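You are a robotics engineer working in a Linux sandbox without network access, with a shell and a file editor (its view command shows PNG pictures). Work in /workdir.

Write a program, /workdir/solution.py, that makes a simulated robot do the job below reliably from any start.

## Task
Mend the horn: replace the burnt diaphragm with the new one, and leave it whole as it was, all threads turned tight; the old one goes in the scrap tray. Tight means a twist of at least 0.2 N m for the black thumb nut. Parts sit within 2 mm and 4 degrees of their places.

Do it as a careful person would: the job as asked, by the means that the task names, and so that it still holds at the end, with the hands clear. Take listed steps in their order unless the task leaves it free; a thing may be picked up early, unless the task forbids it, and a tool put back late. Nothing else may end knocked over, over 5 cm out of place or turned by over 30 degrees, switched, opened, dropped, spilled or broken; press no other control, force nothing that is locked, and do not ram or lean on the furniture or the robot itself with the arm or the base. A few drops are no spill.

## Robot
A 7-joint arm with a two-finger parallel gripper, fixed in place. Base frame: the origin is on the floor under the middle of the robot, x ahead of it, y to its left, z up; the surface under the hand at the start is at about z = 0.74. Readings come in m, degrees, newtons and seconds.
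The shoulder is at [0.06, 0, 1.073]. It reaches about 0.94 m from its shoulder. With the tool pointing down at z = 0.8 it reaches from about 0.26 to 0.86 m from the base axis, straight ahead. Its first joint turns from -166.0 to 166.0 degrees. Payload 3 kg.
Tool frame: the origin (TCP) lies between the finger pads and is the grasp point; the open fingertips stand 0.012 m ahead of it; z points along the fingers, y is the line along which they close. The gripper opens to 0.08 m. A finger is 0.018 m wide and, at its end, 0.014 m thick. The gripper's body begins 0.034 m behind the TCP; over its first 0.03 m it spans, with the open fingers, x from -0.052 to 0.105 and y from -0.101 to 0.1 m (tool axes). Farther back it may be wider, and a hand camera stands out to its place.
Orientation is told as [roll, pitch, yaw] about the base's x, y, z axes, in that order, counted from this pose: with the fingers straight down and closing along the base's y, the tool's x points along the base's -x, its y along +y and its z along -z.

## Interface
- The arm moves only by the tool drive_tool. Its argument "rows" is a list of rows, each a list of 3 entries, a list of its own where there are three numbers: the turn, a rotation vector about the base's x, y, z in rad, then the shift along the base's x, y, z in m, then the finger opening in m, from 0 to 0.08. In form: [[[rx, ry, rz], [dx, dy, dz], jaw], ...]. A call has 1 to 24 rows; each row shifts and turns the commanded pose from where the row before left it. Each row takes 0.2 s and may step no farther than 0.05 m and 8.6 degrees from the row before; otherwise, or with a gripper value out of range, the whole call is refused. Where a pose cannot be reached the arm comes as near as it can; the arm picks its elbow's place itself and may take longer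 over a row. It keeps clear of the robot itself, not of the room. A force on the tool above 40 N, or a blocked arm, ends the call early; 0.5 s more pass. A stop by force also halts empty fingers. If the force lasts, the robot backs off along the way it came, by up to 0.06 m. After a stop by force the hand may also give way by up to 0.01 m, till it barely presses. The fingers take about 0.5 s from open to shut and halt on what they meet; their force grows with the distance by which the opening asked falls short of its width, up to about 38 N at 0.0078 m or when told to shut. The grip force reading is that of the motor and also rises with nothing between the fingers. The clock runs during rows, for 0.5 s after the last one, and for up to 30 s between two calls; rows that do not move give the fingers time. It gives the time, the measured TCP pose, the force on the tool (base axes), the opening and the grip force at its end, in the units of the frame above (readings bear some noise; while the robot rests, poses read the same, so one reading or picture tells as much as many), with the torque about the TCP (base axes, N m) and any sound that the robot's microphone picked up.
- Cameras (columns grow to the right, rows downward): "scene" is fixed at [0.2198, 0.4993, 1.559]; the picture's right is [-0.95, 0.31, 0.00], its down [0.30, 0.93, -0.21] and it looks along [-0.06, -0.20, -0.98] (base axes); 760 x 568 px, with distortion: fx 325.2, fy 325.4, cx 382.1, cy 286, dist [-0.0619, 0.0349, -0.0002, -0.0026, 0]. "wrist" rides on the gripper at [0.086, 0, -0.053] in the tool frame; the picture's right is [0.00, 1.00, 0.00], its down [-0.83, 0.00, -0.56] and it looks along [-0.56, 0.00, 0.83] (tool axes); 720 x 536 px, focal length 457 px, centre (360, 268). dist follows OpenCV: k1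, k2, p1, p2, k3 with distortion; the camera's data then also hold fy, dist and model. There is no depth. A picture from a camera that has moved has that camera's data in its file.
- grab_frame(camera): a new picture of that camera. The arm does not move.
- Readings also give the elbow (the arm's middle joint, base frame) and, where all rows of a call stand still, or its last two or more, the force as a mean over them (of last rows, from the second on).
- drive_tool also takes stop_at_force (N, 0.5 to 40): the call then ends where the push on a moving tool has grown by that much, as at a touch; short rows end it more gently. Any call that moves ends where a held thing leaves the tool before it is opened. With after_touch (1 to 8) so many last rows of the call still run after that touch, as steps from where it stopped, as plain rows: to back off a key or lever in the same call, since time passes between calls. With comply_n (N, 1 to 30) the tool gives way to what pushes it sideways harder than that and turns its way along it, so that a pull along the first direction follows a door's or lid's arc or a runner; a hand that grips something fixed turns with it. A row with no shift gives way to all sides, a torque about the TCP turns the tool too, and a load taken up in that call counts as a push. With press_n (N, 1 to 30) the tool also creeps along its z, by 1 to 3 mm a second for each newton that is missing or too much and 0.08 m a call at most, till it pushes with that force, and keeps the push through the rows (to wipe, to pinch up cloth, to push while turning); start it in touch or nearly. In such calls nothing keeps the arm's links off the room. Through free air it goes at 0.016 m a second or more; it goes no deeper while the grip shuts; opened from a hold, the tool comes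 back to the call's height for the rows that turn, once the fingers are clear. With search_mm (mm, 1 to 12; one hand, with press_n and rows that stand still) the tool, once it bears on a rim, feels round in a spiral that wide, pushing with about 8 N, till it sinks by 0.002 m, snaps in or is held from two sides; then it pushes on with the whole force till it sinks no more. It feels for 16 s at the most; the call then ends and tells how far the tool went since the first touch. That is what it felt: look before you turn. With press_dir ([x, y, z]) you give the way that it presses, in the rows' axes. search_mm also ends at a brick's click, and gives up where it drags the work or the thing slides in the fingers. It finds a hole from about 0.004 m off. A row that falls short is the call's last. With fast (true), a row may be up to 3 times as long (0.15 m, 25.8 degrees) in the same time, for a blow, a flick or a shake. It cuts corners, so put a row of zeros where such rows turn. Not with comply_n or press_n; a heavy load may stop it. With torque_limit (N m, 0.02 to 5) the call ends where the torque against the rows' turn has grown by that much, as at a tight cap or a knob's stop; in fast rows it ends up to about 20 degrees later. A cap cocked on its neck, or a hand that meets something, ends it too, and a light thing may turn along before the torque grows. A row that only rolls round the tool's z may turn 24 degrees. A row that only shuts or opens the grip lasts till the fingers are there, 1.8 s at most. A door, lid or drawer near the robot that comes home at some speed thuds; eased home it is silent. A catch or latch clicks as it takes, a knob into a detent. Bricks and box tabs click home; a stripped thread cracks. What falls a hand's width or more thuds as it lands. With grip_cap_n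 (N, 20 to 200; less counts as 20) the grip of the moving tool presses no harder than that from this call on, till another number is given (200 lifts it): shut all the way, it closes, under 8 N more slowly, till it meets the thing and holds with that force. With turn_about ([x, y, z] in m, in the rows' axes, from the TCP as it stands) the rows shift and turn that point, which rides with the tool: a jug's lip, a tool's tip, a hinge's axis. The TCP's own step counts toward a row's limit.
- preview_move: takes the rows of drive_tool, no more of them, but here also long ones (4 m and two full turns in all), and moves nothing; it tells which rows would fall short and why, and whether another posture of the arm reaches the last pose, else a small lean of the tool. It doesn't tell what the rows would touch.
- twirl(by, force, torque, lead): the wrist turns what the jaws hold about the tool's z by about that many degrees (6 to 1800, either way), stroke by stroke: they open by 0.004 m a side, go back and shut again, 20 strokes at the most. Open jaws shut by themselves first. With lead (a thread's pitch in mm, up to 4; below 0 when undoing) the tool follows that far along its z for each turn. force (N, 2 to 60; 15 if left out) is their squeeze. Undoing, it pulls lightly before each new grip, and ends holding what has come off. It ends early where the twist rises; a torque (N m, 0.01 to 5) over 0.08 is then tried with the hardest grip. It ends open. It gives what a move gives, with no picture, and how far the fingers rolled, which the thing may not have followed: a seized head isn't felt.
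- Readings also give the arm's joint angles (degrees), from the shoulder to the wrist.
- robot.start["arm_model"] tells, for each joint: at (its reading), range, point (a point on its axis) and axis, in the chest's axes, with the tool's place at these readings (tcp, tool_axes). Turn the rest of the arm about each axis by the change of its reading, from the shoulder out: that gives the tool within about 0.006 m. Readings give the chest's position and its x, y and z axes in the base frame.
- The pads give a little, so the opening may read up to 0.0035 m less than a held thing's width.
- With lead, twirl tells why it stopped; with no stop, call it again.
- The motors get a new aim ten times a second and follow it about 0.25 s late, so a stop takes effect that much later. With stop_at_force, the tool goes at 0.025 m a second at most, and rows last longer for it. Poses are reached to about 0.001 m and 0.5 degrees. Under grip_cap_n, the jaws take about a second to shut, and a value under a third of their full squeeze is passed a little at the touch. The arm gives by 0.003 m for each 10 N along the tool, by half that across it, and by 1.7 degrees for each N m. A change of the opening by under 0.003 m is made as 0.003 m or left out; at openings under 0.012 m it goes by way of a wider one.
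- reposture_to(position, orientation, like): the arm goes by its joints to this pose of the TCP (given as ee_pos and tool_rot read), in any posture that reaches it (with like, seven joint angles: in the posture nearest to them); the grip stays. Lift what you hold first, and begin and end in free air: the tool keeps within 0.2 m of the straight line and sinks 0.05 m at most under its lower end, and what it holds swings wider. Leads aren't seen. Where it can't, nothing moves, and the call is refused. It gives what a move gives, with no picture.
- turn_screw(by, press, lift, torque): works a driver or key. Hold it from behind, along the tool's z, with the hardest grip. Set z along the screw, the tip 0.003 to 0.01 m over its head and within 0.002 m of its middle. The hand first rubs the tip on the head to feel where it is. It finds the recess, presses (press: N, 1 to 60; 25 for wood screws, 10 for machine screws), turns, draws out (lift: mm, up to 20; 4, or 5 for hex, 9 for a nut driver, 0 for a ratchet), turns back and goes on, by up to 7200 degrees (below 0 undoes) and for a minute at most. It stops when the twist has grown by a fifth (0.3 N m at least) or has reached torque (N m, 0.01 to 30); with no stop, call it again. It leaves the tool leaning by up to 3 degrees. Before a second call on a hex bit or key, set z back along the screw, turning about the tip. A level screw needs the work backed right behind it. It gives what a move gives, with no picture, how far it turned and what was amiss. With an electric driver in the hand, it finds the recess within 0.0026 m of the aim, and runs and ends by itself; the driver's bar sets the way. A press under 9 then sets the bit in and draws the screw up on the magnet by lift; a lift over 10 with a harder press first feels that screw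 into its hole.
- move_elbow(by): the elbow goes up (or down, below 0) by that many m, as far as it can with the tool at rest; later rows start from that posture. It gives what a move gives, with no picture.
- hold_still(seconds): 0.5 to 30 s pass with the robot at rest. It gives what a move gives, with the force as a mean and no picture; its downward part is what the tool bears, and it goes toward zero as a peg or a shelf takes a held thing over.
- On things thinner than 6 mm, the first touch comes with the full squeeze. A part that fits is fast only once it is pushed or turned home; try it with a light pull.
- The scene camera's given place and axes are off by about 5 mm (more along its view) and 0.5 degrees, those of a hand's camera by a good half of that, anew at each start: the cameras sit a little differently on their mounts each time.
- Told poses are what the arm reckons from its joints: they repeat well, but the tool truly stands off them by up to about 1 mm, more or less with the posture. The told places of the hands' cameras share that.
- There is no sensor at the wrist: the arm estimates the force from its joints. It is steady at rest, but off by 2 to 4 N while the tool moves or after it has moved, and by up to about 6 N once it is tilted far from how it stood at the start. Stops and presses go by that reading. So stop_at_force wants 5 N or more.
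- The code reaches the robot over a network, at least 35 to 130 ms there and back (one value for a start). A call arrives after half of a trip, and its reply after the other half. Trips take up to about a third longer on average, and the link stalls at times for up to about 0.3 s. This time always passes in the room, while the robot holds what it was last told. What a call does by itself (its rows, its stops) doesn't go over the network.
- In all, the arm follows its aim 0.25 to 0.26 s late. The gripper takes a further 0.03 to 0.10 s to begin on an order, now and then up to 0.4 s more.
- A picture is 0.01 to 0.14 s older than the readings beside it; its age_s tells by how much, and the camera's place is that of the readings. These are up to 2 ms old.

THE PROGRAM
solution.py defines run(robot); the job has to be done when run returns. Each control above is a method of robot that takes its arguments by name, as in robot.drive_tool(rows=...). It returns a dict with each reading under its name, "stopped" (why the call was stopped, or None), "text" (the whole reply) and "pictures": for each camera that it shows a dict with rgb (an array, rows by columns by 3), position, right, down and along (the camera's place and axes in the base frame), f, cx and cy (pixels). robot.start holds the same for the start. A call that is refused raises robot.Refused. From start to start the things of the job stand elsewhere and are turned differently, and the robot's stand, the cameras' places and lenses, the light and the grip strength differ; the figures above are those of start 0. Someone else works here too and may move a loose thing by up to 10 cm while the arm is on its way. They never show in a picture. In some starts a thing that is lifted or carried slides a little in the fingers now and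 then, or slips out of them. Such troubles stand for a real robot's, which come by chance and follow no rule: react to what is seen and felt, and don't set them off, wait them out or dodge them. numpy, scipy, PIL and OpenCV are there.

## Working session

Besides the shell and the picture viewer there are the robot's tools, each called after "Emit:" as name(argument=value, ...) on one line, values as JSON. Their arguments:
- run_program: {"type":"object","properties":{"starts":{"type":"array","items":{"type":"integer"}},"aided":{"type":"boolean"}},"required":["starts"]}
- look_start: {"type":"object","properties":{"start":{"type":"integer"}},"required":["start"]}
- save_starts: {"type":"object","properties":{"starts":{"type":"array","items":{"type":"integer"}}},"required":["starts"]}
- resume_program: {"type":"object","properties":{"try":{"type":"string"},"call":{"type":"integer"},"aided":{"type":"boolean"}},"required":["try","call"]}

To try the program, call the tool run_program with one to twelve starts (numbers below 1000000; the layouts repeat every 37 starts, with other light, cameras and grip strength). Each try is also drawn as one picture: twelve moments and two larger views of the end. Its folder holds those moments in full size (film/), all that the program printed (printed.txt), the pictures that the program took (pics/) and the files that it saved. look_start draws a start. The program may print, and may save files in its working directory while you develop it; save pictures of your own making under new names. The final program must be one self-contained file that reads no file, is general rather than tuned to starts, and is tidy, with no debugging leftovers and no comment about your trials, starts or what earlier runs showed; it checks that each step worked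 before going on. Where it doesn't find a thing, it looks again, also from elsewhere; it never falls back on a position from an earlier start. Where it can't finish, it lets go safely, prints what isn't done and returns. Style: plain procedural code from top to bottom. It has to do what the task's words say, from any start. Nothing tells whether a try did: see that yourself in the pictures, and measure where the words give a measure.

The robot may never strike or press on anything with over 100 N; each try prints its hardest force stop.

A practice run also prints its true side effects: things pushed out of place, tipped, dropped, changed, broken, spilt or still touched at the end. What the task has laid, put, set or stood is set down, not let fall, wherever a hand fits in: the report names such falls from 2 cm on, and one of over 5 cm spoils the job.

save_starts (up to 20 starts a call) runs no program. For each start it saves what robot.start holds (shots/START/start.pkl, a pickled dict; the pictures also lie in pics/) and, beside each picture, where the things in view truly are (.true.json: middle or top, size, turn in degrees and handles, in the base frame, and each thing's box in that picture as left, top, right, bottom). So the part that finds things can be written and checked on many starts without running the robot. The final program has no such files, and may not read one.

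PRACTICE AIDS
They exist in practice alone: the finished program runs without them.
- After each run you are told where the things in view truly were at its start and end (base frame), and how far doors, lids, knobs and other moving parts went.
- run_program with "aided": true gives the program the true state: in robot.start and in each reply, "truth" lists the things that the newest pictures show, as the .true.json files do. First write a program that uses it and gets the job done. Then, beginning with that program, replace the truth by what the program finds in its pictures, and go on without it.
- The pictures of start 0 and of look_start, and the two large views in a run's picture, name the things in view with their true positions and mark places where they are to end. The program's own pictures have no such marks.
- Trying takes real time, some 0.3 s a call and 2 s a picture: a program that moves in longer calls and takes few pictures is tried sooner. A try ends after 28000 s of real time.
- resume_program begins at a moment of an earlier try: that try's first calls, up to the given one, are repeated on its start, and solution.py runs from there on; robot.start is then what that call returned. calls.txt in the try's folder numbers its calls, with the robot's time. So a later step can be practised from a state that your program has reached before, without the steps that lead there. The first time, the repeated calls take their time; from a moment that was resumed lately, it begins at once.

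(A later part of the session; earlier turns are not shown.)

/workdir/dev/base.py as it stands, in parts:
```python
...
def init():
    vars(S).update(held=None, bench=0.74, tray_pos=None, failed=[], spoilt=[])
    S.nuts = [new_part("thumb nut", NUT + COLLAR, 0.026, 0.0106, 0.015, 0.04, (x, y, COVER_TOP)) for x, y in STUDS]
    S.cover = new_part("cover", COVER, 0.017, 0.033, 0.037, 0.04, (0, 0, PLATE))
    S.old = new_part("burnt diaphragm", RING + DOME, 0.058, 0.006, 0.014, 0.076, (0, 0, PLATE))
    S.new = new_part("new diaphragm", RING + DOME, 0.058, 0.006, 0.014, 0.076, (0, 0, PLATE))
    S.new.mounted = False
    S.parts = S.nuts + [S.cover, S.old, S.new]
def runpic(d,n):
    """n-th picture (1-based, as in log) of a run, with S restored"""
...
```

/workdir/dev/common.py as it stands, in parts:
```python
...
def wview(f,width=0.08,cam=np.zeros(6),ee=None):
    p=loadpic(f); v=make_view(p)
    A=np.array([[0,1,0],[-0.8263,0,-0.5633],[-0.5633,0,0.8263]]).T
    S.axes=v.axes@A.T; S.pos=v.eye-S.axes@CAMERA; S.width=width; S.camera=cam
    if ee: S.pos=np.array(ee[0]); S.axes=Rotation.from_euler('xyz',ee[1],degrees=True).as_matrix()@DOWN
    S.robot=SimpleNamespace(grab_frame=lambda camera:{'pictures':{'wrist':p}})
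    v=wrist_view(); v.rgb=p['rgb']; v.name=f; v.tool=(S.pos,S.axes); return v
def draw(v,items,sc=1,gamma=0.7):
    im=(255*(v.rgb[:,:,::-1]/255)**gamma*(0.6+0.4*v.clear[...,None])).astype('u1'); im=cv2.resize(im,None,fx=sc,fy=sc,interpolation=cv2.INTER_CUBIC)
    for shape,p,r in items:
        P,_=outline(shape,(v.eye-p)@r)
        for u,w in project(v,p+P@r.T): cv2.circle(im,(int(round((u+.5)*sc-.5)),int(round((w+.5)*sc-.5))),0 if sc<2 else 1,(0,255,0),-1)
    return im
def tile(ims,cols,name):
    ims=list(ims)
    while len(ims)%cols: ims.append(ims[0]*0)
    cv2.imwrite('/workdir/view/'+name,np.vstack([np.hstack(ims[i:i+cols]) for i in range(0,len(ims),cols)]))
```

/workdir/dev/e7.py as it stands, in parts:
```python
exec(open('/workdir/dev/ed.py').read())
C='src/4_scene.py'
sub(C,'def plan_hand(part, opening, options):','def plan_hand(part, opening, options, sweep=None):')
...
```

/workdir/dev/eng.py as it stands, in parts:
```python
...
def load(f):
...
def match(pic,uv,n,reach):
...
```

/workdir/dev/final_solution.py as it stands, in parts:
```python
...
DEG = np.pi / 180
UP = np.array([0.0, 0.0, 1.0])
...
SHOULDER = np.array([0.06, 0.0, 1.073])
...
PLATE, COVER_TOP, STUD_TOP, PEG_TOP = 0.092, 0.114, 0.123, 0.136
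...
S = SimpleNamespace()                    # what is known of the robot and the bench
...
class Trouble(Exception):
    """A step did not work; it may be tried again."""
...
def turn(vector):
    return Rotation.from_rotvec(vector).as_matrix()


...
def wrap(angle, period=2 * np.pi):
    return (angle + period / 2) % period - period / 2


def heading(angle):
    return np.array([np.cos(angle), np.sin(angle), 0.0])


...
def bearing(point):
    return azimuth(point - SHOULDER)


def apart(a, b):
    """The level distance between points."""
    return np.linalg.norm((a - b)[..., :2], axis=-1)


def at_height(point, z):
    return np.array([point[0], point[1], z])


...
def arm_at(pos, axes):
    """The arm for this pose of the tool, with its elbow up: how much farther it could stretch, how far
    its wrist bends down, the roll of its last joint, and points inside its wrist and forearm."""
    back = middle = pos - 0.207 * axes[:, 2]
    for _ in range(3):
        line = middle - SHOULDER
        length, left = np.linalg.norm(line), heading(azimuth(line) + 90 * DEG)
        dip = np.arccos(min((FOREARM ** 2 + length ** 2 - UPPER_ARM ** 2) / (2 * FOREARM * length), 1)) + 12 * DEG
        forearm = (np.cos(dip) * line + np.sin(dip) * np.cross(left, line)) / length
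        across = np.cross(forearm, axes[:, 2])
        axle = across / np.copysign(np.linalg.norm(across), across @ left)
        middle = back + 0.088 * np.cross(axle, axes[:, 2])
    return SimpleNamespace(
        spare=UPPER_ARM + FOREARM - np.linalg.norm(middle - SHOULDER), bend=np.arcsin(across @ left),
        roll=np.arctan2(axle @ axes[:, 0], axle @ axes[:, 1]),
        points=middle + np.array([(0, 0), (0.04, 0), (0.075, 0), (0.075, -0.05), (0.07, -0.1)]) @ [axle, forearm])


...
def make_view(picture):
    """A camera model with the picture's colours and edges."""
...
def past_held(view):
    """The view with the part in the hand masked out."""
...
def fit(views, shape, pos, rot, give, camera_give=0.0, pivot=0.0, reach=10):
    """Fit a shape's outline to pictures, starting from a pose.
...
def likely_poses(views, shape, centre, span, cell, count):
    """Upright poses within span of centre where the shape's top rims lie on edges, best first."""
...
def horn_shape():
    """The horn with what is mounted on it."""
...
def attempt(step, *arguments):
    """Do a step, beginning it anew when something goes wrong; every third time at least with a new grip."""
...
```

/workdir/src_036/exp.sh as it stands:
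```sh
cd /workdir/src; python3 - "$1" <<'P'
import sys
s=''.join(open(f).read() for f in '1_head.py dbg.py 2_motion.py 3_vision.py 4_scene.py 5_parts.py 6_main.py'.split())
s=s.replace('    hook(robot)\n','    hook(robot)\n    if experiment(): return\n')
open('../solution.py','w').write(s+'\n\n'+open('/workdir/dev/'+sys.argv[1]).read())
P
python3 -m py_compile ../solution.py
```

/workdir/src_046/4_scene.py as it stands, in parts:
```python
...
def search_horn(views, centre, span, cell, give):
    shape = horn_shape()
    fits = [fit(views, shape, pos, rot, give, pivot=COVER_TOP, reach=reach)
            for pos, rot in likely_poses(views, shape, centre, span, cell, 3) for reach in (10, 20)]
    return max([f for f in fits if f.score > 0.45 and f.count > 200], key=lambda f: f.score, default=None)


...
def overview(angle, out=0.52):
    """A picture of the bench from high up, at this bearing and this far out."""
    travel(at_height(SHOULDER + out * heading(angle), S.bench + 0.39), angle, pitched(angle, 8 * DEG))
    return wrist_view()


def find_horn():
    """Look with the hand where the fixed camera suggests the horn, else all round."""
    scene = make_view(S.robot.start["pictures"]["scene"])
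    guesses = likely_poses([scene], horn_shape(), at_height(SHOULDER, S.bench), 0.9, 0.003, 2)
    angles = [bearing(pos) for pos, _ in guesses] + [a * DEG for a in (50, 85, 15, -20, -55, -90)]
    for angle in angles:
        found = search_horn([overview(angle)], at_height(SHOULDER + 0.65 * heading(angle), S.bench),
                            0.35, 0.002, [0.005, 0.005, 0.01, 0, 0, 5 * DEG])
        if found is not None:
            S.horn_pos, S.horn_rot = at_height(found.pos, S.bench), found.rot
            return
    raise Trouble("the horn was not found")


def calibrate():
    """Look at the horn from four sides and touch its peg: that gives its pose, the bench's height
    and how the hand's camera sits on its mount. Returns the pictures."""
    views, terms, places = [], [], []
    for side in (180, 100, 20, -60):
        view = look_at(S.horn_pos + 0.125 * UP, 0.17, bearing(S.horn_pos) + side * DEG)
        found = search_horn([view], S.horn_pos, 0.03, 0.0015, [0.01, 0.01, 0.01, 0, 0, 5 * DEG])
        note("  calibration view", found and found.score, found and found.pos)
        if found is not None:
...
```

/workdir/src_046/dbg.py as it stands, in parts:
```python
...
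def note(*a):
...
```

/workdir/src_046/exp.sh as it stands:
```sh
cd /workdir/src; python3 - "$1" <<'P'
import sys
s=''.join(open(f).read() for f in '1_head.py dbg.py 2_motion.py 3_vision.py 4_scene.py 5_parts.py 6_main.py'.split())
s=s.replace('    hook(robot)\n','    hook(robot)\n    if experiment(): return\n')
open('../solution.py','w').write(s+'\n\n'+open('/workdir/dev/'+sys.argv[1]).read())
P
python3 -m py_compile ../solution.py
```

View /workdir/view/a.png

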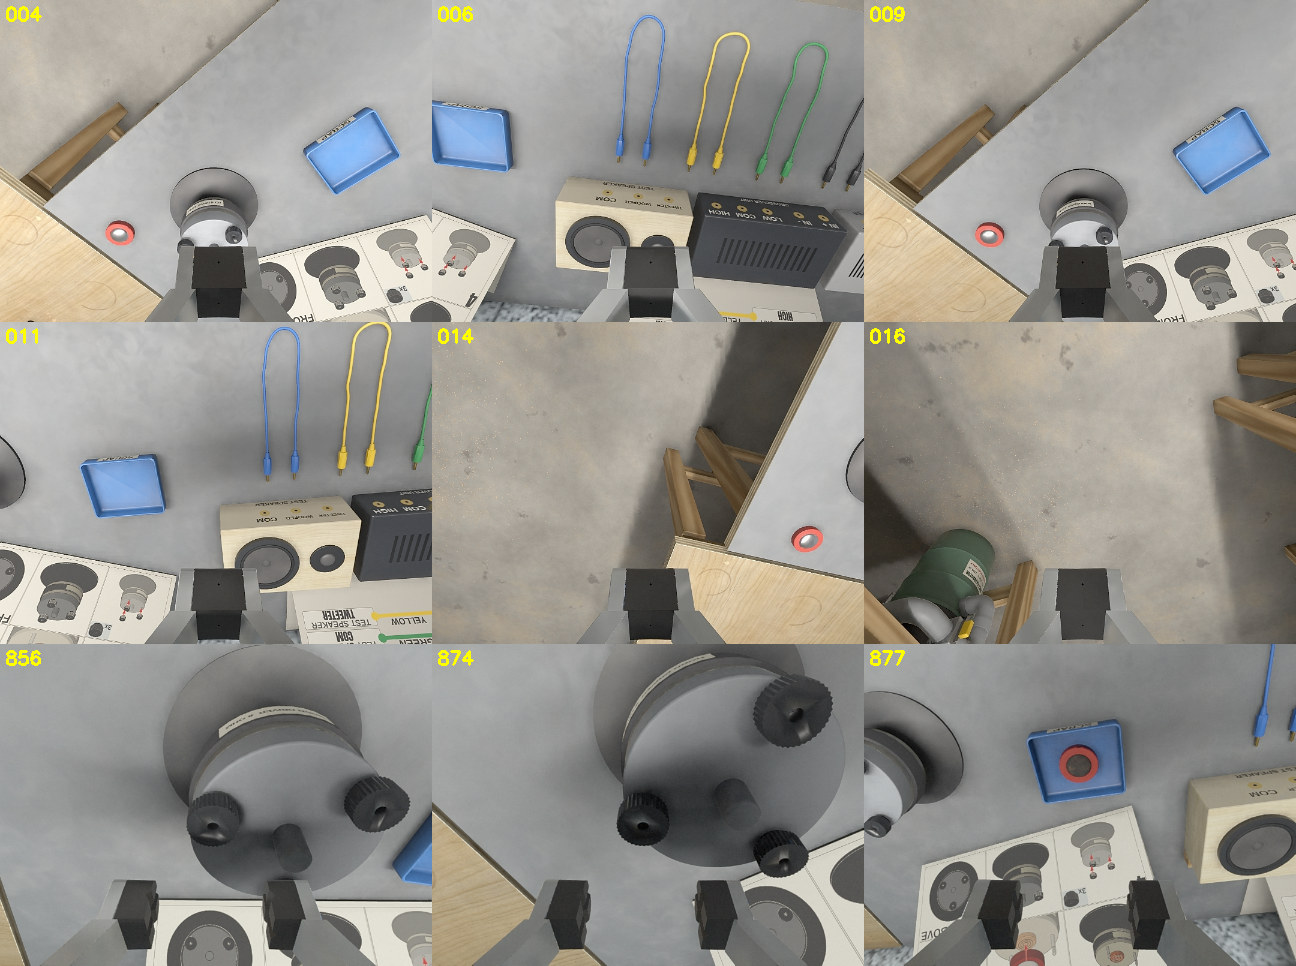

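```bash
cd /workdir; cat > dev/t31.py <<'E'
exec(open('/workdir/dev/base.py').read())
from multiprocessing import Pool
def one(d):
    F=sorted(glob.glob(d+'/pics/*wrist.png'),key=lambda f:int(f.split('/')[-1].split('_')[0]))
    if len(F)<3: return
    init(); v=wview(F[1],0.0); ang=bearing(S.pos); shape=horn_shape()
    fits=[fit([v],shape,pos,rot,[0.005,0.005,0.01,0,0,5*DEG],pivot=COVER_TOP,reach=reach) for pos,rot in likely_poses([v],shape,at_height(SHOULDER+0.65*heading(ang),S.bench),0.35,0.002,3) for reach in (10,20)]
    b=max(fits,key=lambda f:f.score)
    return '%s r%.3f off%.0f best %.2f n%d  others %s'%(d[-12:],apart(b.pos,SHOULDER),wrap(bearing(b.pos)-ang)/DEG,b.score,b.count,' '.join('%.2f/%d'%(f.score,f.count) for f in fits))
D=sorted(glob.glob('/workdir/runs/03[1236]_*')+glob.glob('/workdir/runs/04[36]_*'))
with Pool(6) as p: R=[r for r in p.map(one,D) if r]
for r in sorted(R,key=lambda r:float(r.split('best ')[1][:4]))[:22]: print(r)
print(len(R))
E
nproc; python3 dev/t31.py
```

```text
2
046_start244 r0.828 off13 best 0.18 n737  others 0.13/738 0.08/737 0.16/740 0.16/740 0.18/737 0.16/723
031_start207 r0.852 off15 best 0.19 n741  others 0.16/747 0.15/743 0.14/738 0.10/737 0.18/739 0.19/741
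046_start243 r0.503 off-0 best 0.74 n721  others 0.74/721 0.74/721 0.19/723 0.19/724 0.15/737 0.18/733
031_start206 r0.505 off-1 best 0.75 n717  others 0.75/717 0.75/717 0.19/725 0.19/726 0.21/684 0.21/684
032_start206 r0.505 off-1 best 0.76 n716  others 0.76/716 0.76/716 0.19/726 0.18/727 0.22/686 0.22/686
031_start209 r0.729 off-0 best 0.77 n415  others 0.77/415 0.77/415 0.10/736 0.12/735 0.10/734 0.11/734
032_start218 r0.522 off0 best 0.77 n725  others 0.77/725 0.77/725 0.22/721 0.23/720 0.16/749 0.17/746
036_start227 r0.654 off-0 best 0.78 n727  others 0.78/727 0.78/727 0.25/718 0.25/720 0.15/721 0.16/723
043_start239 r0.645 off0 best 0.79 n727  others 0.79/727 0.79/727 0.19/722 0.17/723 0.35/616 0.29/604
043_start240 r0.581 off1 best 0.79 n720  others 0.79/720 0.79/720 0.21/721 0.20/724 0.14/715 0.16/710
033_start221 r0.611 off-0 best 0.80 n719  others 0.80/719 0.80/719 0.25/718 0.25/717 0.22/722 0.21/722
033_start222 r0.620 off-1 best 0.80 n724  others 0.80/724 0.80/724 0.19/725 0.20/727 0.15/723 0.13/724
036_start233 r0.599 off0 best 0.80 n721  others 0.80/721 0.80/721 0.29/725 0.30/725 0.31/721 0.31/721
046_start246 r0.732 off-1 best 0.80 n408  others 0.80/408 0.80/408 0.20/735 0.11/732 0.16/736 0.12/734
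046_start254 r0.607 off1 best 0.80 n723  others 0.80/723 0.80/723 0.24/724 0.26/725 0.27/716 0.26/716
032_start217 r0.606 off1 best 0.81 n722  others 0.81/722 0.81/722 0.22/723 0.25/725 0.25/715 0.25/715
033_start220 r0.559 off0 best 0.81 n717  others 0.81/717 0.81/717 0.26/719 0.26/719 0.19/724 0.20/726
046_start252 r0.723 off-1 best 0.81 n440  others 0.81/440 0.81/440 0.22/743 0.22/743 0.19/718 0.19/719
031_start211 r0.657 off-0 best 0.82 n727  others 0.82/727 0.82/727 0.16/732 0.14/734 0.15/733 0.18/731
032_start212 r0.675 off-0 best 0.82 n663  others 0.81/663 0.82/663 0.21/723 0.20/716 0.23/744 0.23/745
036_start226 r0.565 off-1 best 0.82 n721  others 0.82/721 0.82/721 0.30/718 0.24/721 0.16/722 0.11/726
036_start236 r0.662 off0 best 0.82 n716  others 0.82/716 0.82/715 0.20/725 0.17/725 0.21/719 0.23/726
52
```

```bash
cd /workdir; python3 - <<'E'
s=open('src/4_scene.py').read()
a=s[s.index('def find_horn():'):s.index('def calibrate():')]
b='''def find_horn():
    """Look with the hand where the fixed camera suggests the horn, else all round, near and far."""
    scene = make_view(S.robot.start["pictures"]["scene"])
    guesses = likely_poses([scene], horn_shape(), at_height(SHOULDER, S.bench), 0.9, 0.003, 2)
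    stands = [(bearing(pos), np.clip(apart(pos, SHOULDER) - 0.08, 0.4, 0.66)) for pos, _ in guesses]
    stands += [(angle * DEG, out) for angle in (50, 75, 25, 0, -25, -50, -75) for out in (0.48, 0.62)]
    for angle, out in stands:
        found = search_horn([overview(angle, out)], at_height(SHOULDER + (out + 0.1) * heading(angle), S.bench),
                            0.3, 0.002, [0.005, 0.005, 0.01, 0, 0, 5 * DEG])
        note("  horn search", angle / DEG, out, found and found.score, found and found.count)
        if found is not None:
            S.horn_pos, S.horn_rot = at_height(found.pos, S.bench), found.rot
            return
    raise Trouble("the horn was not found")


'''
open('src/4_scene.py','w').write(s.replace(a,b))
E
cat > dev/x13.py <<'E'
def experiment():
    try: attempt(survey)
    except Trouble: print('FAILED'); return True
    note('== done',S.reading['time'])
    return True
E
sh src/exp.sh x13.py; python3 - <<'E'
import glob,json,numpy as np
R=[]
for f in sorted(glob.glob('/workdir/shots/*/pics/*scene.true.json')):
    T=json.load(open(f)); T=T if isinstance(T,list) else T.get('things',T)
    for t in T:
        if t['name']=='horn driver':
            c=np.array(t.get('centre',t.get('middle'))); R.append((np.hypot(c[0]-.06,c[1]),np.degrees(np.arctan2(c[1],c[0]-.06))))
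R=np.array(R); print(len(R),R.min(0),R.max(0)); print(np.sort(R[:,1]).round())
E
```

```text
37 [0.5042539  4.15280223] [ 0.76530321 63.2170952 ]
[ 4. 42. 43. 43. 43. 45. 45. 45. 47. 47. 47. 48. 49. 49. 49. 49. 49. 49.
 50. 51. 51. 51. 52. 53. 53. 54. 54. 56. 58. 59. 59. 60. 60. 60. 60. 61.
 63.]
```

Emit:
run_program(starts=[281,318,355,300,301,302,303,304,305,306,307,308], aided=true)

```text
start 281: the program ran to its end; ended at 52 s after 31 calls; force stops 0; side effects: none; picture: runs/047_start281/film.png
truly, at the start (base frame, m): horn driver middle [0.546, 0.592, 0.801], turned -21.0 degrees; diaphragm middle [0.737, 0.517, 0.749], turned -8.0 degrees; driver cover middle [0.546, 0.591, 0.854], turned -21.0 degrees; black thumb nut middle [0.562, 0.635, 0.862], turned -21.0 degrees; black thumb nut middle [0.5, 0.584, 0.862], turned -21.0 degrees; black thumb nut middle [0.575, 0.556, 0.862], turned -21.0 degrees; scrap tray top [0.28, 0.65, 0.744], turned 0.0 degrees; blue lead middle [0.0, 0.514, 0.743]
truly, at the end (base frame, m): horn driver middle [0.546, 0.592, 0.801], turned -21.0 degrees; diaphragm middle [0.737, 0.517, 0.749], turned -8.0 degrees; driver cover middle [0.546, 0.591, 0.854], turned -21.0 degrees; black thumb nut middle [0.562, 0.635, 0.862], turned -21.0 degrees; black thumb nut middle [0.5, 0.584, 0.862], turned -21.0 degrees; black thumb nut middle [0.575, 0.556, 0.862], turned -21.0 degrees; scrap tray top [0.28, 0.65, 0.744], turned 0.0 degrees

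start 318: the program ran to its end; ended at 51 s after 31 calls; force stops 0; side effects: none; picture: runs/047_start318/film.png
truly, at the start (base frame, m): horn driver middle [0.545, 0.592, 0.801], turned -21.0 degrees; diaphragm middle [0.737, 0.517, 0.749], turned -8.0 degrees; driver cover middle [0.545, 0.592, 0.854], turned -21.0 degrees; black thumb nut middle [0.562, 0.635, 0.862], turned -21.0 degrees; black thumb nut middle [0.5, 0.584, 0.862], turned -21.0 degrees; black thumb nut middle [0.574, 0.556, 0.862], turned -21.0 degrees; scrap tray top [0.28, 0.65, 0.744], turned 0.0 degrees
truly, at the end (base frame, m): horn driver middle [0.545, 0.592, 0.801], turned -21.0 degrees; diaphragm middle [0.737, 0.517, 0.749], turned -8.0 degrees; driver cover middle [0.545, 0.592, 0.854], turned -21.0 degrees; black thumb nut middle [0.562, 0.635, 0.862], turned -21.0 degrees; black thumb nut middle [0.5, 0.584, 0.862], turned -21.0 degrees; black thumb nut middle [0.574, 0.556, 0.862], turned -21.0 degrees; scrap tray top [0.28, 0.65, 0.744], turned 0.0 degrees

start 355: the program ran to its end; ended at 50 s after 30 calls; force stops 0; side effects: none; picture: runs/047_start355/film.png
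truly, at the start (base frame, m): horn driver middle [0.546, 0.592, 0.801], turned -21.0 degrees; diaphragm middle [0.737, 0.517, 0.749], turned -8.0 degrees; driver cover middle [0.546, 0.591, 0.854], turned -21.0 degrees; black thumb nut middle [0.562, 0.635, 0.862], turned -21.0 degrees; black thumb nut middle [0.5, 0.584, 0.862], turned -21.0 degrees; black thumb nut middle [0.575, 0.556, 0.862], turned -21.0 degrees; scrap tray top [0.28, 0.65, 0.744], turned 0.0 degrees
truly, at the end (base frame, m): horn driver middle [0.546, 0.592, 0.801], turned -21.0 degrees; diaphragm middle [0.737, 0.517, 0.749], turned -8.0 degrees; driver cover middle [0.546, 0.591, 0.854], turned -21.0 degrees; black thumb nut middle [0.562, 0.635, 0.862], turned -21.0 degrees; black thumb nut middle [0.5, 0.584, 0.862], turned -21.0 degrees; black thumb nut middle [0.575, 0.556, 0.862], turned -21.0 degrees; scrap tray top [0.28, 0.65, 0.744], turned 0.0 degrees

start 300: the program ran to its end; ended at 48 s after 29 calls; force stops 0; side effects: none; picture: runs/047_start300/film.png
truly, at the start (base frame, m): horn driver middle [0.46, 0.395, 0.801], turned 0.0 degrees; diaphragm middle [0.6, 0.472, 0.749], turned 27.0 degrees; driver cover middle [0.46, 0.394, 0.854], turned 0.0 degrees; black thumb nut middle [0.46, 0.441, 0.862], turned 0.0 degrees; black thumb nut middle [0.42, 0.371, 0.862], turned 0.0 degrees; black thumb nut middle [0.5, 0.372, 0.862], turned 0.0 degrees; scrap tray top [0.28, 0.5, 0.744], turned 0.0 degrees; scrap tray middle [0.28, 0.5, 0.752], turned 0.0 degrees; blue plug middle [0.024, 0.488, 0.747], turned 0.0 degrees; blue lead middle [0.0, 0.364, 0.743]; blue plug middle [-0.024, 0.488, 0.747], turned 0.0 degrees
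truly, at the end (base frame, m): horn driver middle [0.46, 0.395, 0.801], turned 0.0 degrees; diaphragm middle [0.6, 0.472, 0.749], turned 27.0 degrees; driver cover middle [0.46, 0.394, 0.854], turned 0.0 degrees; black thumb nut middle [0.46, 0.441, 0.862], turned 0.0 degrees; black thumb nut middle [0.42, 0.371, 0.862], turned 0.0 degrees; black thumb nut middle [0.5, 0.372, 0.862], turned 0.0 degrees; scrap tray top [0.28, 0.5, 0.744], turned 0.0 degrees; horn driver leaflet middle [0.441, 0.719, 0.873], turned -8.0 degrees; scrap tray middle [0.28, 0.5, 0.752], turned 0.0 degrees

start 301: the program ran to its end; ended at 52 s after 30 calls; force stops 0; side effects: none; picture: runs/047_start301/film.png
truly, at the start (base frame, m): horn driver middle [0.536, 0.451, 0.801], turned 51.0 degrees; diaphragm middle [0.754, 0.504, 0.749], turned 65.0 degrees; driver cover middle [0.536, 0.451, 0.854], turned 51.0 degrees; black thumb nut middle [0.5, 0.479, 0.862], turned 51.0 degrees; black thumb nut middle [0.529, 0.405, 0.862], turned 51.0 degrees; black thumb nut middle [0.578, 0.468, 0.862], turned 51.0 degrees; scrap tray top [0.33, 0.55, 0.744], turned 0.0 degrees
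truly, at the end (base frame, m): horn driver middle [0.536, 0.451, 0.801], turned 51.0 degrees; diaphragm middle [0.754, 0.504, 0.749], turned 65.0 degrees; driver cover middle [0.536, 0.451, 0.854], turned 51.0 degrees; black thumb nut middle [0.5, 0.479, 0.862], turned 52.0 degrees; black thumb nut middle [0.529, 0.405, 0.862], turned 52.0 degrees; black thumb nut middle [0.578, 0.468, 0.862], turned 52.0 degrees; scrap tray top [0.33, 0.55, 0.744], turned 0.0 degrees; horn driver leaflet middle [0.596, 0.779, 0.873], turned 16.0 degrees

start 302: the program ran to its end; ended at 52 s after 30 calls; force stops 0; side effects: none; picture: runs/047_start302/film.png
truly, at the start (base frame, m): horn driver middle [0.539, 0.516, 0.801], turned -11.0 degrees; diaphragm middle [0.732, 0.423, 0.749], turned -162.0 degrees; driver cover middle [0.539, 0.516, 0.854], turned -11.0 degrees; black thumb nut middle [0.548, 0.561, 0.862], turned -11.0 degrees; black thumb nut middle [0.496, 0.501, 0.862], turned -11.0 degrees; black thumb nut middle [0.574, 0.486, 0.862], turned -11.0 degrees; scrap tray top [0.28, 0.55, 0.744], turned 0.0 degrees; blue plug middle [0.024, 0.538, 0.747], turned 0.0 degrees; test speaker middle [0.0, 0.685, 0.786], turned 0.0 degrees; blue plug middle [-0.024, 0.538, 0.747], turned 0.0 degrees; yellow plug middle [-0.107, 0.538, 0.747], turned 0.0 degrees; blue lead middle [0.0, 0.414, 0.743]; scrap tray middle [0.28, 0.55, 0.752], turned 0.0 degrees; crossover unit middle [-0.265, 0.685, 0.777], turned 0.0 degrees
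truly, at the end (base frame, m): horn driver middle [0.539, 0.516, 0.801], turned -11.0 degrees; diaphragm middle [0.732, 0.423, 0.749], turned -162.0 degrees; driver cover middle [0.539, 0.516, 0.854], turned -11.0 degrees; black thumb nut middle [0.548, 0.561, 0.862], turned -11.0 degrees; black thumb nut middle [0.496, 0.501, 0.862], turned -11.0 degrees; black thumb nut middle [0.574, 0.486, 0.862], turned -11.0 degrees; scrap tray top [0.28, 0.55, 0.744], turned 0.0 degrees

start 303: the program ran to its end; ended at 52 s after 30 calls; force stops 0; side effects: none; picture: runs/047_start303/film.png
truly, at the start (base frame, m): horn driver middle [0.444, 0.534, 0.801], turned 12.0 degrees; diaphragm middle [0.663, 0.443, 0.749], turned -4.0 degrees; driver cover middle [0.444, 0.534, 0.854], turned 12.0 degrees; black thumb nut middle [0.434, 0.579, 0.862], turned 12.0 degrees; black thumb nut middle [0.41, 0.504, 0.862], turned 12.0 degrees; black thumb nut middle [0.488, 0.521, 0.862], turned 12.0 degrees; scrap tray top [0.23, 0.6, 0.744], turned 0.0 degrees; scrap tray middle [0.23, 0.6, 0.752], turned 0.0 degrees
truly, at the end (base frame, m): horn driver middle [0.444, 0.534, 0.801], turned 12.0 degrees; diaphragm middle [0.663, 0.443, 0.749], turned -4.0 degrees; driver cover middle [0.444, 0.534, 0.854], turned 12.0 degrees; black thumb nut middle [0.434, 0.579, 0.862], turned 12.0 degrees; black thumb nut middle [0.41, 0.504, 0.862], turned 12.0 degrees; black thumb nut middle [0.488, 0.521, 0.862], turned 12.0 degrees; scrap tray top [0.23, 0.6, 0.744], turned 0.0 degrees

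start 304: the program ran to its end; ended at 49 s after 30 calls; force stops 0; side effects: none; picture: runs/047_start304/film.png
truly, at the start (base frame, m): horn driver middle [0.563, 0.575, 0.801], turned 19.0 degrees; diaphragm middle [0.734, 0.481, 0.749], turned -79.0 degrees; driver cover middle [0.563, 0.575, 0.854], turned 19.0 degrees; black thumb nut middle [0.547, 0.618, 0.862], turned 19.0 degrees; black thumb nut middle [0.533, 0.54, 0.862], turned 19.0 degrees; black thumb nut middle [0.608, 0.566, 0.862], turned 19.0 degrees; scrap tray top [0.28, 0.65, 0.744], turned 0.0 degrees
truly, at the end (base frame, m): horn driver middle [0.563, 0.575, 0.801], turned 19.0 degrees; diaphragm middle [0.734, 0.481, 0.749], turned -79.0 degrees; driver cover middle [0.563, 0.575, 0.854], turned 19.0 degrees; black thumb nut middle [0.608, 0.566, 0.862], turned 19.0 degrees

start 305: the program ran to its end; ended at 50 s after 30 calls; force stops 0; side effects: none; picture: runs/047_start305/film.png
truly, at the start (base frame, m): horn driver middle [0.464, 0.593, 0.801], turned -1.0 degrees; diaphragm middle [0.686, 0.566, 0.749], turned -78.0 degrees; driver cover middle [0.464, 0.593, 0.854], turned -1.0 degrees; black thumb nut middle [0.465, 0.639, 0.862], turned -1.0 degrees; black thumb nut middle [0.423, 0.571, 0.862], turned -1.0 degrees; black thumb nut middle [0.503, 0.57, 0.862], turned -1.0 degrees; scrap tray top [0.23, 0.7, 0.744], turned 0.0 degrees; scrap tray middle [0.23, 0.7, 0.752], turned 0.0 degrees
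truly, at the end (base frame, m): horn driver middle [0.464, 0.593, 0.801], turned -1.0 degrees; diaphragm middle [0.686, 0.566, 0.749], turned -78.0 degrees; driver cover middle [0.464, 0.593, 0.854], turned -1.0 degrees; black thumb nut middle [0.465, 0.639, 0.862], turned -1.0 degrees; black thumb nut middle [0.423, 0.571, 0.862], turned -1.0 degrees; black thumb nut middle [0.503, 0.57, 0.862], turned -1.0 degrees; scrap tray top [0.23, 0.7, 0.744], turned 0.0 degrees

start 306: the program ran to its end; ended at 49 s after 30 calls; force stops 0; side effects: none; picture: runs/047_start306/film.png
truly, at the start (base frame, m): horn driver middle [0.564, 0.466, 0.801], turned 29.0 degrees; diaphragm middle [0.793, 0.395, 0.749], turned -126.0 degrees; driver cover middle [0.564, 0.466, 0.854], turned 29.0 degrees; black thumb nut middle [0.542, 0.506, 0.862], turned 29.0 degrees; black thumb nut middle [0.541, 0.427, 0.862], turned 29.0 degrees; black thumb nut middle [0.61, 0.465, 0.862], turned 29.0 degrees; scrap tray top [0.33, 0.5, 0.744], turned 0.0 degrees; blue plug middle [0.074, 0.488, 0.747], turned 0.0 degrees; blue lead middle [0.05, 0.364, 0.743]; blue plug middle [0.026, 0.488, 0.747], turned 0.0 degrees; test speaker middle [0.05, 0.635, 0.786], turned 0.0 degrees; yellow plug middle [-0.056, 0.489, 0.747], turned 0.0 degrees
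truly, at the end (base frame, m): horn driver middle [0.564, 0.466, 0.801], turned 29.0 degrees; diaphragm middle [0.793, 0.395, 0.749], turned -126.0 degrees; driver cover middle [0.564, 0.466, 0.854], turned 29.0 degrees; black thumb nut middle [0.542, 0.506, 0.862], turned 29.0 degrees; black thumb nut middle [0.541, 0.427, 0.862], turned 29.0 degrees; black thumb nut middle [0.61, 0.465, 0.862], turned 29.0 degrees; scrap tray top [0.33, 0.5, 0.744], turned 0.0 degrees

start 307: the program ran to its end; ended at 49 s after 30 calls; force stops 0; side effects: none; picture: runs/047_start307/film.png
truly, at the start (base frame, m): horn driver middle [0.417, 0.475, 0.801], turned 1.0 degrees; diaphragm middle [0.564, 0.577, 0.749], turned -95.0 degrees; driver cover middle [0.417, 0.475, 0.854], turned 1.0 degrees; black thumb nut middle [0.416, 0.521, 0.862], turned 1.0 degrees; black thumb nut middle [0.378, 0.452, 0.862], turned 1.0 degrees; black thumb nut middle [0.457, 0.453, 0.862], turned 1.0 degrees; scrap tray top [0.23, 0.5, 0.744], turned 0.0 degrees; scrap tray middle [0.23, 0.5, 0.752], turned 0.0 degrees; horn driver leaflet middle [0.306, 0.736, 0.873], turned 4.0 degrees
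truly, at the end (base frame, m): horn driver middle [0.417, 0.475, 0.801], turned 1.0 degrees; diaphragm middle [0.564, 0.577, 0.749], turned -95.0 degrees; driver cover middle [0.417, 0.475, 0.854], turned 1.0 degrees; black thumb nut middle [0.416, 0.521, 0.862], turned 1.0 degrees; black thumb nut middle [0.378, 0.452, 0.862], turned 1.0 degrees; black thumb nut middle [0.457, 0.453, 0.862], turned 1.0 degrees; scrap tray top [0.23, 0.5, 0.744], turned 0.0 degrees; horn driver leaflet middle [0.306, 0.736, 0.873], turned 4.0 degrees; scrap tray middle [0.23, 0.5, 0.752], turned 0.0 degrees

start 308: the program ran to its end; ended at 49 s after 30 calls; force stops 0; side effects: none; picture: runs/047_start308/film.png
truly, at the start (base frame, m): horn driver middle [0.378, 0.63, 0.801], turned -25.0 degrees; diaphragm middle [0.625, 0.564, 0.749], turned 77.0 degrees; driver cover middle [0.378, 0.629, 0.854], turned -25.0 degrees; black thumb nut middle [0.398, 0.671, 0.862], turned -25.0 degrees; black thumb nut middle [0.333, 0.625, 0.862], turned -25.0 degrees; black thumb nut middle [0.405, 0.592, 0.862], turned -25.0 degrees; scrap tray top [0.18, 0.7, 0.744], turned 0.0 degrees; scrap tray middle [0.18, 0.7, 0.752], turned 0.0 degrees; blue lead middle [-0.1, 0.564, 0.743]
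truly, at the end (base frame, m): horn driver middle [0.378, 0.63, 0.801], turned -25.0 degrees; diaphragm middle [0.625, 0.564, 0.749], turned 77.0 degrees; driver cover middle [0.378, 0.629, 0.854], turned -25.0 degrees; black thumb nut middle [0.398, 0.671, 0.862], turned -25.0 degrees; black thumb nut middle [0.333, 0.625, 0.862], turned -25.0 degrees; black thumb nut middle [0.405, 0.592, 0.862], turned -25.0 degrees; scrap tray top [0.18, 0.7, 0.744], turned 0.0 degrees
```

```bash
cd /workdir; for d in runs/047_*; do echo "${d: -3} $(grep -E 'horn search|calibration view|^calibrated|  lying.* 3 ' $d/log.txt | sed -E 's/  horn search/H/; s/  calibration view ([^ ]+).*/\1/; s/calibrated ([^ ]+).*/C \1/; s/  lying new diaphragm 3 \[[^]]*\] ([^ ]+).*/R \1/' | tr '\n' ' ')"; done
cat > dev/audit.py <<'E'
import glob,re,numpy as np,collections,sys
R=collections.defaultdict(list)
for f in sorted(sum([glob.glob('/workdir/runs/%s_*/log.txt'%k) for k in sys.argv[1:]],[])):
    for l in open(f):
        for name,pat in dict(horn=r'  horn ([\d.]+) ',calv=r'  calibration view ([\d.]+)',cal=r'calibrated ([\d.]+)',see_nut=r'  see thumb nut ([\d.]+)',see_cover=r'  see cover ([\d.]+)',see_ring=r'  see \w+ diaphragm ([\d.]+)',held_nut=r'  held thumb nut ([\d.]+)',held_cover=r'  held cover ([\d.]+)',held_ring=r'  held \w+ diaphragm ([\d.]+)',m_cover=r'mounted cover ([\d.]+)',m_ring=r'mounted new diaphragm ([\d.]+)',nh=r'  nut height ([\d.]+)').items():
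            m=re.match(pat,l)
            if m: R[name].append((float(m.group(1)),f[14:26]))
for k,v in R.items():
    v.sort(); print(k,len(v),'med %.2f'%v[len(v)//2][0],' '.join('%.2f(%s)'%(a,b[:3]+'/'+b[9:]) for a,b in v[:7]))
E
python3 dev/audit.py 031 032 037 043 047
```

```text
281 H 51.48 0.66 0.8545 722 0.7517 0.8048 0.7955 0.7442 C 0.7814 R 0.9374 
300 H 44.57 0.48 0.7836 723 0.7496 0.7932 0.7338 0.684 C 0.7019 R 0.9092 
301 H 43.52 0.5778 0.8082 718 0.8065 0.7986 0.7892 0.7491 C 0.7777 R 0.8798 
302 H 47.1 0.6163 0.7857 720 0.7255 0.7445 0.6686 0.6224 C 0.7681 R 0.9103 
303 H 54.88 0.5875 0.8287 720 0.7499 0.8298 0.797 0.7047 C 0.7682 R 0.9177 
304 H 49.8 0.66 0.8691 721 0.7697 0.8466 0.8184 0.7404 C 0.7896 R 0.942 
305 H 54.15 0.6269 0.7498 718 0.7475 0.8315 0.7507 0.7038 C 0.7655 R 0.9261 
306 H 42.85 0.5993 0.8248 724 0.7576 0.815 0.7687 0.716 C 0.751 R 0.8892 
307 H 53.36 0.5182 0.8423 718 0.7493 0.8186 0.7875 0.7383 C 0.7735 R 0.9018 
308 H 63.1 0.6163 0.7972 722 0.7777 0.8266 0.7934 0.7689 C 0.7889 R 0.9316 
318 H 50.57 0.66 0.8219 722 0.7455 0.8221 0.7877 0.7082 C 0.7529 R 0.9167 
355 H 51.55 0.66 0.8557 722 0.7829 0.8354 0.7932 0.7363 C 0.7831 R 0.9463 
calv 151 med 0.76 0.62(047/302) 0.64(043/238) 0.66(031/205) 0.67(047/302) 0.67(043/240) 0.68(043/237) 0.68(031/209)
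cal 38 med 0.77 0.70(047/300) 0.73(031/205) 0.74(043/239) 0.74(031/209) 0.75(032/214) 0.75(032/217) 0.75(047/306)
horn 550 med 0.73 0.06(031/207) 0.47(032/212) 0.49(032/213) 0.50(032/213) 0.50(032/213) 0.51(032/212) 0.51(032/214)
nh 395 med 0.73 0.33(032/216) 0.51(032/215) 0.55(043/238) 0.59(037/234) 0.60(043/238) 0.60(037/234) 0.60(031/204)
held_nut 153 med 0.65 0.51(031/211) 0.52(031/205) 0.56(031/205) 0.57(037/230) 0.57(032/206) 0.57(043/238) 0.57(043/240)
see_nut 156 med 0.74 0.07(031/209) 0.15(032/212) 0.23(032/214) 0.50(031/204) 0.53(032/214) 0.62(032/217) 0.62(032/216)
see_cover 81 med 0.77 0.09(032/213) 0.14(043/241) 0.59(031/205) 0.63(043/238) 0.63(032/214) 0.63(032/217) 0.64(043/240)
held_cover 54 med 0.81 0.68(032/206) 0.68(031/205) 0.71(043/238) 0.71(031/209) 0.72(032/218) 0.72(043/240) 0.73(032/217)
see_ring 173 med 0.85 0.04(032/218) 0.12(032/206) 0.14(043/237) 0.78(031/205) 0.79(032/214) 0.80(031/204) 0.80(031/206)
held_ring 97 med 0.83 0.64(032/213) 0.65(037/227) 0.68(031/206) 0.73(043/237) 0.74(032/217) 0.75(043/238) 0.76(037/230)
m_ring 25 med 0.90 0.84(043/238) 0.85(043/239) 0.87(031/205) 0.87(032/213) 0.87(032/215) 0.87(043/237) 0.87(031/210)
m_cover 25 med 0.78 0.65(043/238) 0.69(032/206) 0.71(037/227) 0.71(032/214) 0.74(031/209) 0.74(032/218) 0.74(043/240)
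```

```bash
cd /workdir; cat > dev/audit2.py <<'E'
import glob,re,numpy as np,collections,sys
R=collections.defaultdict(list)
for f in sorted(sum([glob.glob('/workdir/runs/%s_*/log.txt'%k) for k in sys.argv[1:]],[])):
    step=held=None
    for l in open(f):
        if l.startswith('=='): step=re.sub(r' [\d.e+]+','',l[3:].strip())
        m=re.match(r'    PIC (\d+) held (.*)',l)
        if m: pic,held=m.groups()
        m=re.match(r'  horn ([\d.]+) (\d+)',l)
        if m: R[step,held].append((float(m.group(1)),int(m.group(2)),f[14:26],pic))
for k,v in R.items():
    v.sort(); print(k,len(v),'med %.2f'%v[len(v)//2][0],' '.join('%.2f/%d(%s#%s)'%(a,n,b[:3]+'/'+b[9:],p) for a,n,b,p in v[:5]))
E
python3 dev/audit2.py 02? 031 032 033 037 043
```

```text
('undo nut', 'None') 144 med 0.75 0.64/618(031/205#15) 0.65/564(037/227#18) 0.66/485(027/153#18) 0.67/625(032/217#15) 0.67/545(032/214#18)
('lift the cover off', 'None') 48 med 0.76 0.65/592(043/238#21) 0.66/569(037/227#21) 0.66/580(028/201#25) 0.67/574(028/203#28) 0.69/575(032/206#21)
('scrap the burnt diaphragm', 'None') 49 med 0.81 0.55/807(028/203#31) 0.60/813(028/176#28) 0.73/810(037/227#25) 0.75/807(033/221#29) 0.76/808(043/239#25)
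('seat the new diaphragm', 'new diaphragm') 43 med 0.81 0.59/496(028/176#38) 0.60/479(028/202#34) 0.71/494(032/214#33) 0.74/487(037/234#30) 0.75/488(033/221#35)
('put the cover back', 'cover') 46 med 0.90 0.81/166(043/240#33) 0.81/203(032/206#38) 0.82/159(032/214#36) 0.83/183(037/227#36) 0.83/179(028/203#42)
('tighten nut', 'thumb nut') 133 med 0.72 0.35/400(028/203#49) 0.39/460(027/176#64) 0.50/363(032/213#50) 0.51/434(032/212#47) 0.53/398(032/214#50)
('tighten nut', 'None') 337 med 0.71 0.06/553(031/207#41) 0.11/478(027/176#67) 0.14/443(028/176#54) 0.47/451(032/212#48) 0.49/379(032/213#51)
('pushed', 'new diaphragm') 3 med 0.86 0.84/433(027/156#49) 0.86/443(027/176#49) 0.86/451(027/153#44)
('seat the new diaphragm', 'None') 36 med 0.77 0.58/718(028/201#37) 0.67/753(032/214#34) 0.70/736(031/205#34) 0.73/730(043/239#31) 0.73/756(037/227#34)
('put the cover back', 'None') 40 med 0.71 0.64/578(028/201#52) 0.64/550(031/205#37) 0.65/584(043/238#34) 0.65/547(028/202#106) 0.67/523(043/240#34)
```

```bash
cd /workdir; cat > dev/t32.py <<'E'
exec(open('/workdir/dev/base.py').read())
ims=[]
for d,n in (('032_start212',47),('032_start212',48),('032_start213',50),('032_start213',51),('032_start214',50),('031_start207',41)):
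    v=runpic(d,n); give=[0.002,0.002,0.001,0.2*DEG,0.2*DEG,2*DEG]; w=past_held(v)
    f=fit([w],horn_shape(),S.horn_pos,S.horn_rot,give,pivot=COVER_TOP); print(d,n,f.score,f.count,(f.pos-S.horn_pos)*1e3,[p.mounted for p in S.parts])
    ims.append(cv2.resize(draw(w,[(horn_shape(),f.pos,f.rot)]),None,fx=.75,fy=.75,interpolation=cv2.INTER_AREA))
tile(ims,3,'a.png')
E
python3 dev/t32.py; grep -E "^  horn |^==" runs/032_start212/log.txt | tail -16 | cut -c1-80
```

```text
032_start212 47 0.5092549178985059 434 [-0.8285  0.0461 -0.7629] [True, False, False, True, False, True]
032_start212 48 0.4662184982112069 451 [-0.6321  0.061  -0.4447] [True, True, False, True, False, True]
032_start213 50 0.504276137415796 363 [-0.4456  0.6598 -0.3291] [True, False, False, True, False, True]
032_start213 51 0.4918774070005353 379 [-0.8768 -0.133  -0.1389] [True, True, False, True, False, True]
032_start214 50 0.5322375315690919 398 [-0.211  -0.0509 -0.1719] [True, False, False, True, False, True]
031_start207 41 0.06054312159537562 553 [ 0.645  -0.2465  0.518 ] [True, False, False, True, False, True]
  horn 0.5365 445 [-0.5124, -0.0956, -0.1379]
  horn turn 0.7195 0.8386 270 -0.1196
  horn 0.705 576 [0.0465, 0.2723, -0.1454]
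  horn turn 0.6746 0.7926 246 -0.3111
== tighten nut 3 1015
  horn 0.7181 518 [0.121, -0.0181, 0.0535]
  horn turn 0.616 0.7336 174 -0.3479
  horn 0.6989 617 [1.0979, 0.2944, 0.0009]
  horn turn 0.7783 0.8983 260 -0.1087
  horn 0.7205 618 [0.7492, -0.6299, 0.2006]
  horn turn 0.7766 0.8931 260 0.04979
  horn 0.7227 611 [-0.264, 0.1849, 0.31]
  horn turn 0.7656 0.8766 258 -0.0557
  horn 0.7218 660 [0.0953, -0.3631, 0.5148]
  horn turn 0.7395 0.8556 301 -0.04098
== see that the burnt diaphragm is still in the tray 1269
```

View /workdir/view/a.png

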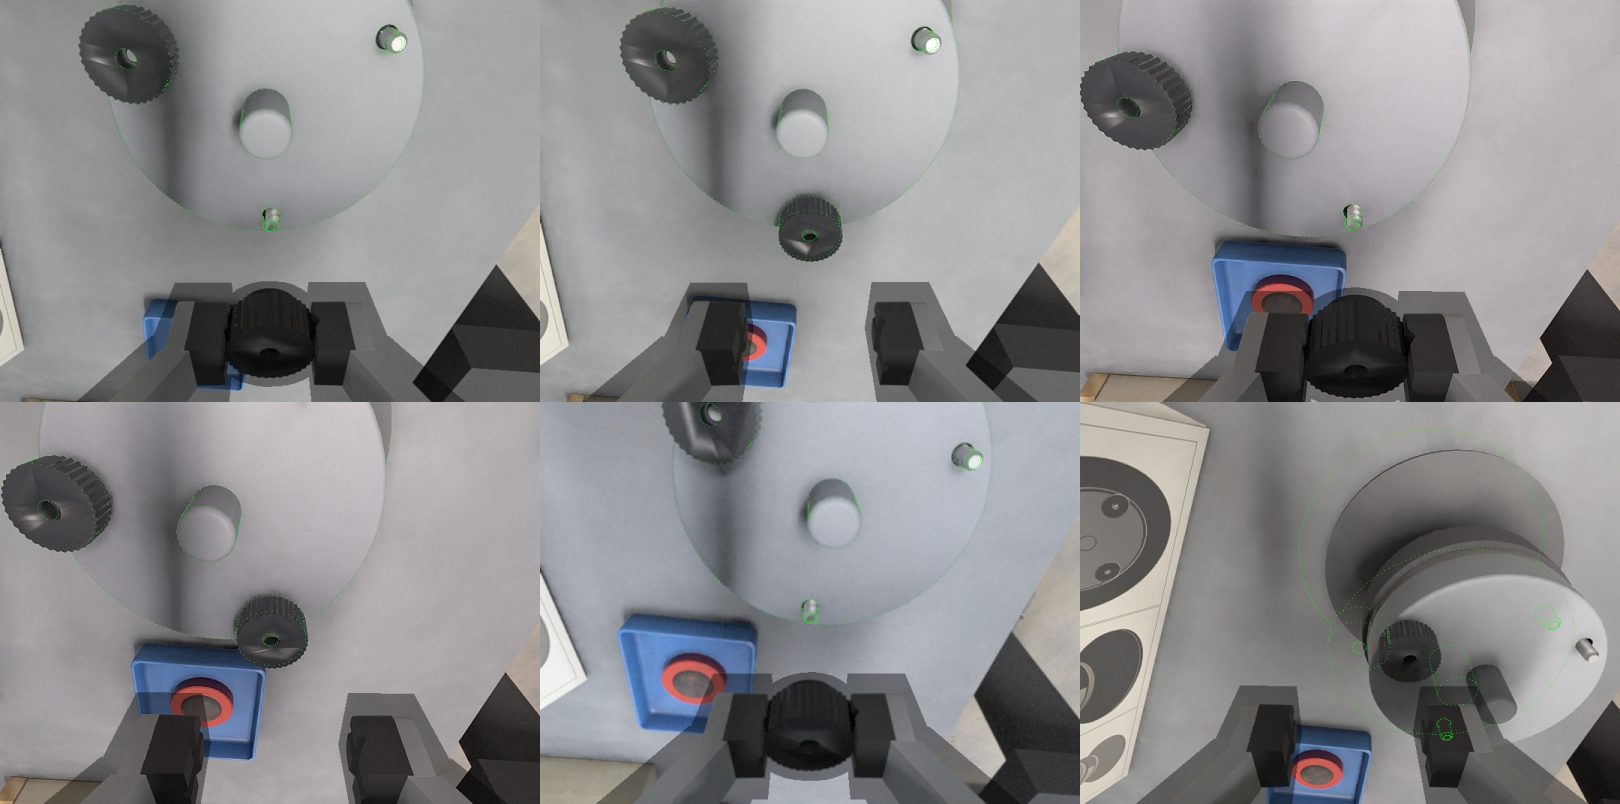

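```bash
cd /workdir; cat > dev/t33.py <<'E'
exec(open('/workdir/dev/base.py').read())
import re
from multiprocessing import Pool
J=[]
for f in sorted(glob.glob('/workdir/runs/03[12]_*/log.txt')+glob.glob('/workdir/runs/043_*/log.txt')):
    for l in open(f):
        m=re.match(r'    PIC (\d+) held (.*)',l)
        if m: pic=int(m.group(1))
        m=re.match(r'  horn ([\d.]+) (\d+)',l)
        if m and float(m.group(1))>0.4: J.append((f.split('/')[-2],pic))
def one(j):
    v=runpic(*j); rng=np.random.default_rng(j[1]); w=past_held(v); give=[0.002,0.002,0.001,0.2*DEG,0.2*DEG,2*DEG]; sh=horn_shape()
    f0=fit([w],sh,S.horn_pos,S.horn_rot,give,pivot=COVER_TOP); top=lambda f:f.pos+COVER_TOP*f.rot[:,2]; out=[]
    for k in range(6):
        d=rng.uniform(0.003,0.014); f=fit([w],sh,S.horn_pos+d*heading(rng.uniform(0,7)),S.horn_rot@turn(rng.normal()*3*DEG*UP),give,pivot=COVER_TOP)
        out.append((f0.score,d,apart(top(f),top(f0)),f.score,S.held is S.cover))
    return out
with Pool(2) as p: A=np.array(sum(p.map(one,J[::2]),[]))
for cov in (0,1):
  B=A[A[:,4]==cov]
  for lo,hi in ((0,.0007),(.0007,.0015),(.0015,.003),(.003,.006),(.006,1)):
    b=B[(B[:,2]>=lo)&(B[:,2]<hi),3]
    if len(b): print(cov,lo,hi,len(b),np.percentile(b,[0,5,50,90,99,100]).round(2))
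E
time python3 dev/t33.py
```

```text
0 0 0.0007 264 [0.21 0.46 0.7  0.79 0.82 0.85]
0 0.0007 0.0015 58 [0.18 0.25 0.46 0.61 0.75 0.76]
0 0.0015 0.003 62 [0.11 0.19 0.33 0.5  0.56 0.57]
0 0.003 0.006 127 [0.07 0.1  0.16 0.26 0.32 0.35]
0 0.006 1 815 [0.04 0.07 0.11 0.17 0.21 0.24]
1 0 0.0007 19 [0.81 0.81 0.9  0.93 0.94 0.94]
1 0.003 0.006 12 [0.12 0.12 0.42 0.47 0.49 0.49]
1 0.006 1 35 [0.06 0.08 0.19 0.31 0.36 0.36]
real	0m21.499s
user	0m40.645s
sys	0m1.239s
```

```bash
cd /workdir; python3 - <<'E'
s=open('dev/t33.py').read()
s=s.replace("f=fit([w],sh,S.horn_pos+d*heading(rng.uniform(0,7)),S.horn_rot@turn(rng.normal()*3*DEG*UP),give,pivot=COVER_TOP)","f=better(w,sh,S.horn_pos+d*heading(rng.uniform(0,7)),S.horn_rot@turn(rng.normal()*3*DEG*UP),give)")
s=s.replace("def one(j):",'''def better(w,sh,pos,rot,give):
    starts=[(pos,rot)]+[(p,rot) for p,_ in likely_poses([w],sh,pos,0.02,0.001,2)]
    f=max((fit([w],sh,p,r,give,pivot=COVER_TOP,reach=k) for p,r in starts for k in (10,20)),key=lambda f:f.score)
    return f
def one(j):''').replace('range(6)','range(3)')
s=s.replace("        out.append((f0","        out.append((f0").replace("    return out","    f=better(w,sh,S.horn_pos,S.horn_rot,give); out.append((f0.score,0,apart(top(f),top(f0)),f.score,2))\n    return out").replace('for cov in (0,1)','for cov in (0,1,2)')
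open('dev/t34.py','w').write(s)
E
time python3 dev/t34.py
```

```text
0 0 0.0007 642 [0.25 0.54 0.72 0.8  0.85 0.88]
0 0.0007 0.0015 10 [0.23 0.23 0.42 0.64 0.67 0.67]
0 0.0015 0.003 3 [0.15 0.15 0.16 0.19 0.2  0.2 ]
0 0.003 0.006 6 [0.12 0.12 0.17 0.18 0.19 0.19]
0 0.006 1 2 [0.13 0.13 0.13 0.13 0.13 0.13]
1 0 0.0007 31 [0.8  0.81 0.91 0.93 0.94 0.94]
1 0.0015 0.003 2 [0.7  0.7  0.74 0.77 0.78 0.78]
2 0 0.0007 231 [0.3  0.51 0.72 0.81 0.92 0.94]
2 0.0007 0.0015 1 [0.58 0.58 0.58 0.58 0.58 0.58]
real	1m37.318s
user	3m11.196s
sys	0m1.215s
```

```bash
cd /workdir; sed 's/rng.uniform(0.003,0.014)/rng.uniform(0.018,0.07)/; s/rng.normal()\*3\*DEG/rng.normal()*15*DEG/' dev/t34.py > dev/t35.py; python3 dev/t35.py | grep -v "^2"
```

```text
0 0 0.0007 77 [0.19 0.32 0.55 0.75 0.8  0.8 ]
0 0.0007 0.0015 7 [0.22 0.27 0.45 0.55 0.55 0.55]
0 0.0015 0.003 1 [0.41 0.41 0.41 0.41 0.41 0.41]
0 0.003 0.006 8 [0.1  0.11 0.17 0.2  0.23 0.23]
0 0.006 1 570 [0.02 0.06 0.1  0.16 0.26 0.4 ]
1 0.0015 0.003 1 [0.28 0.28 0.28 0.28 0.28 0.28]
1 0.003 0.006 2 [0.36 0.37 0.42 0.47 0.48 0.48]
1 0.006 1 30 [0.06 0.07 0.13 0.35 0.92 0.97]
```

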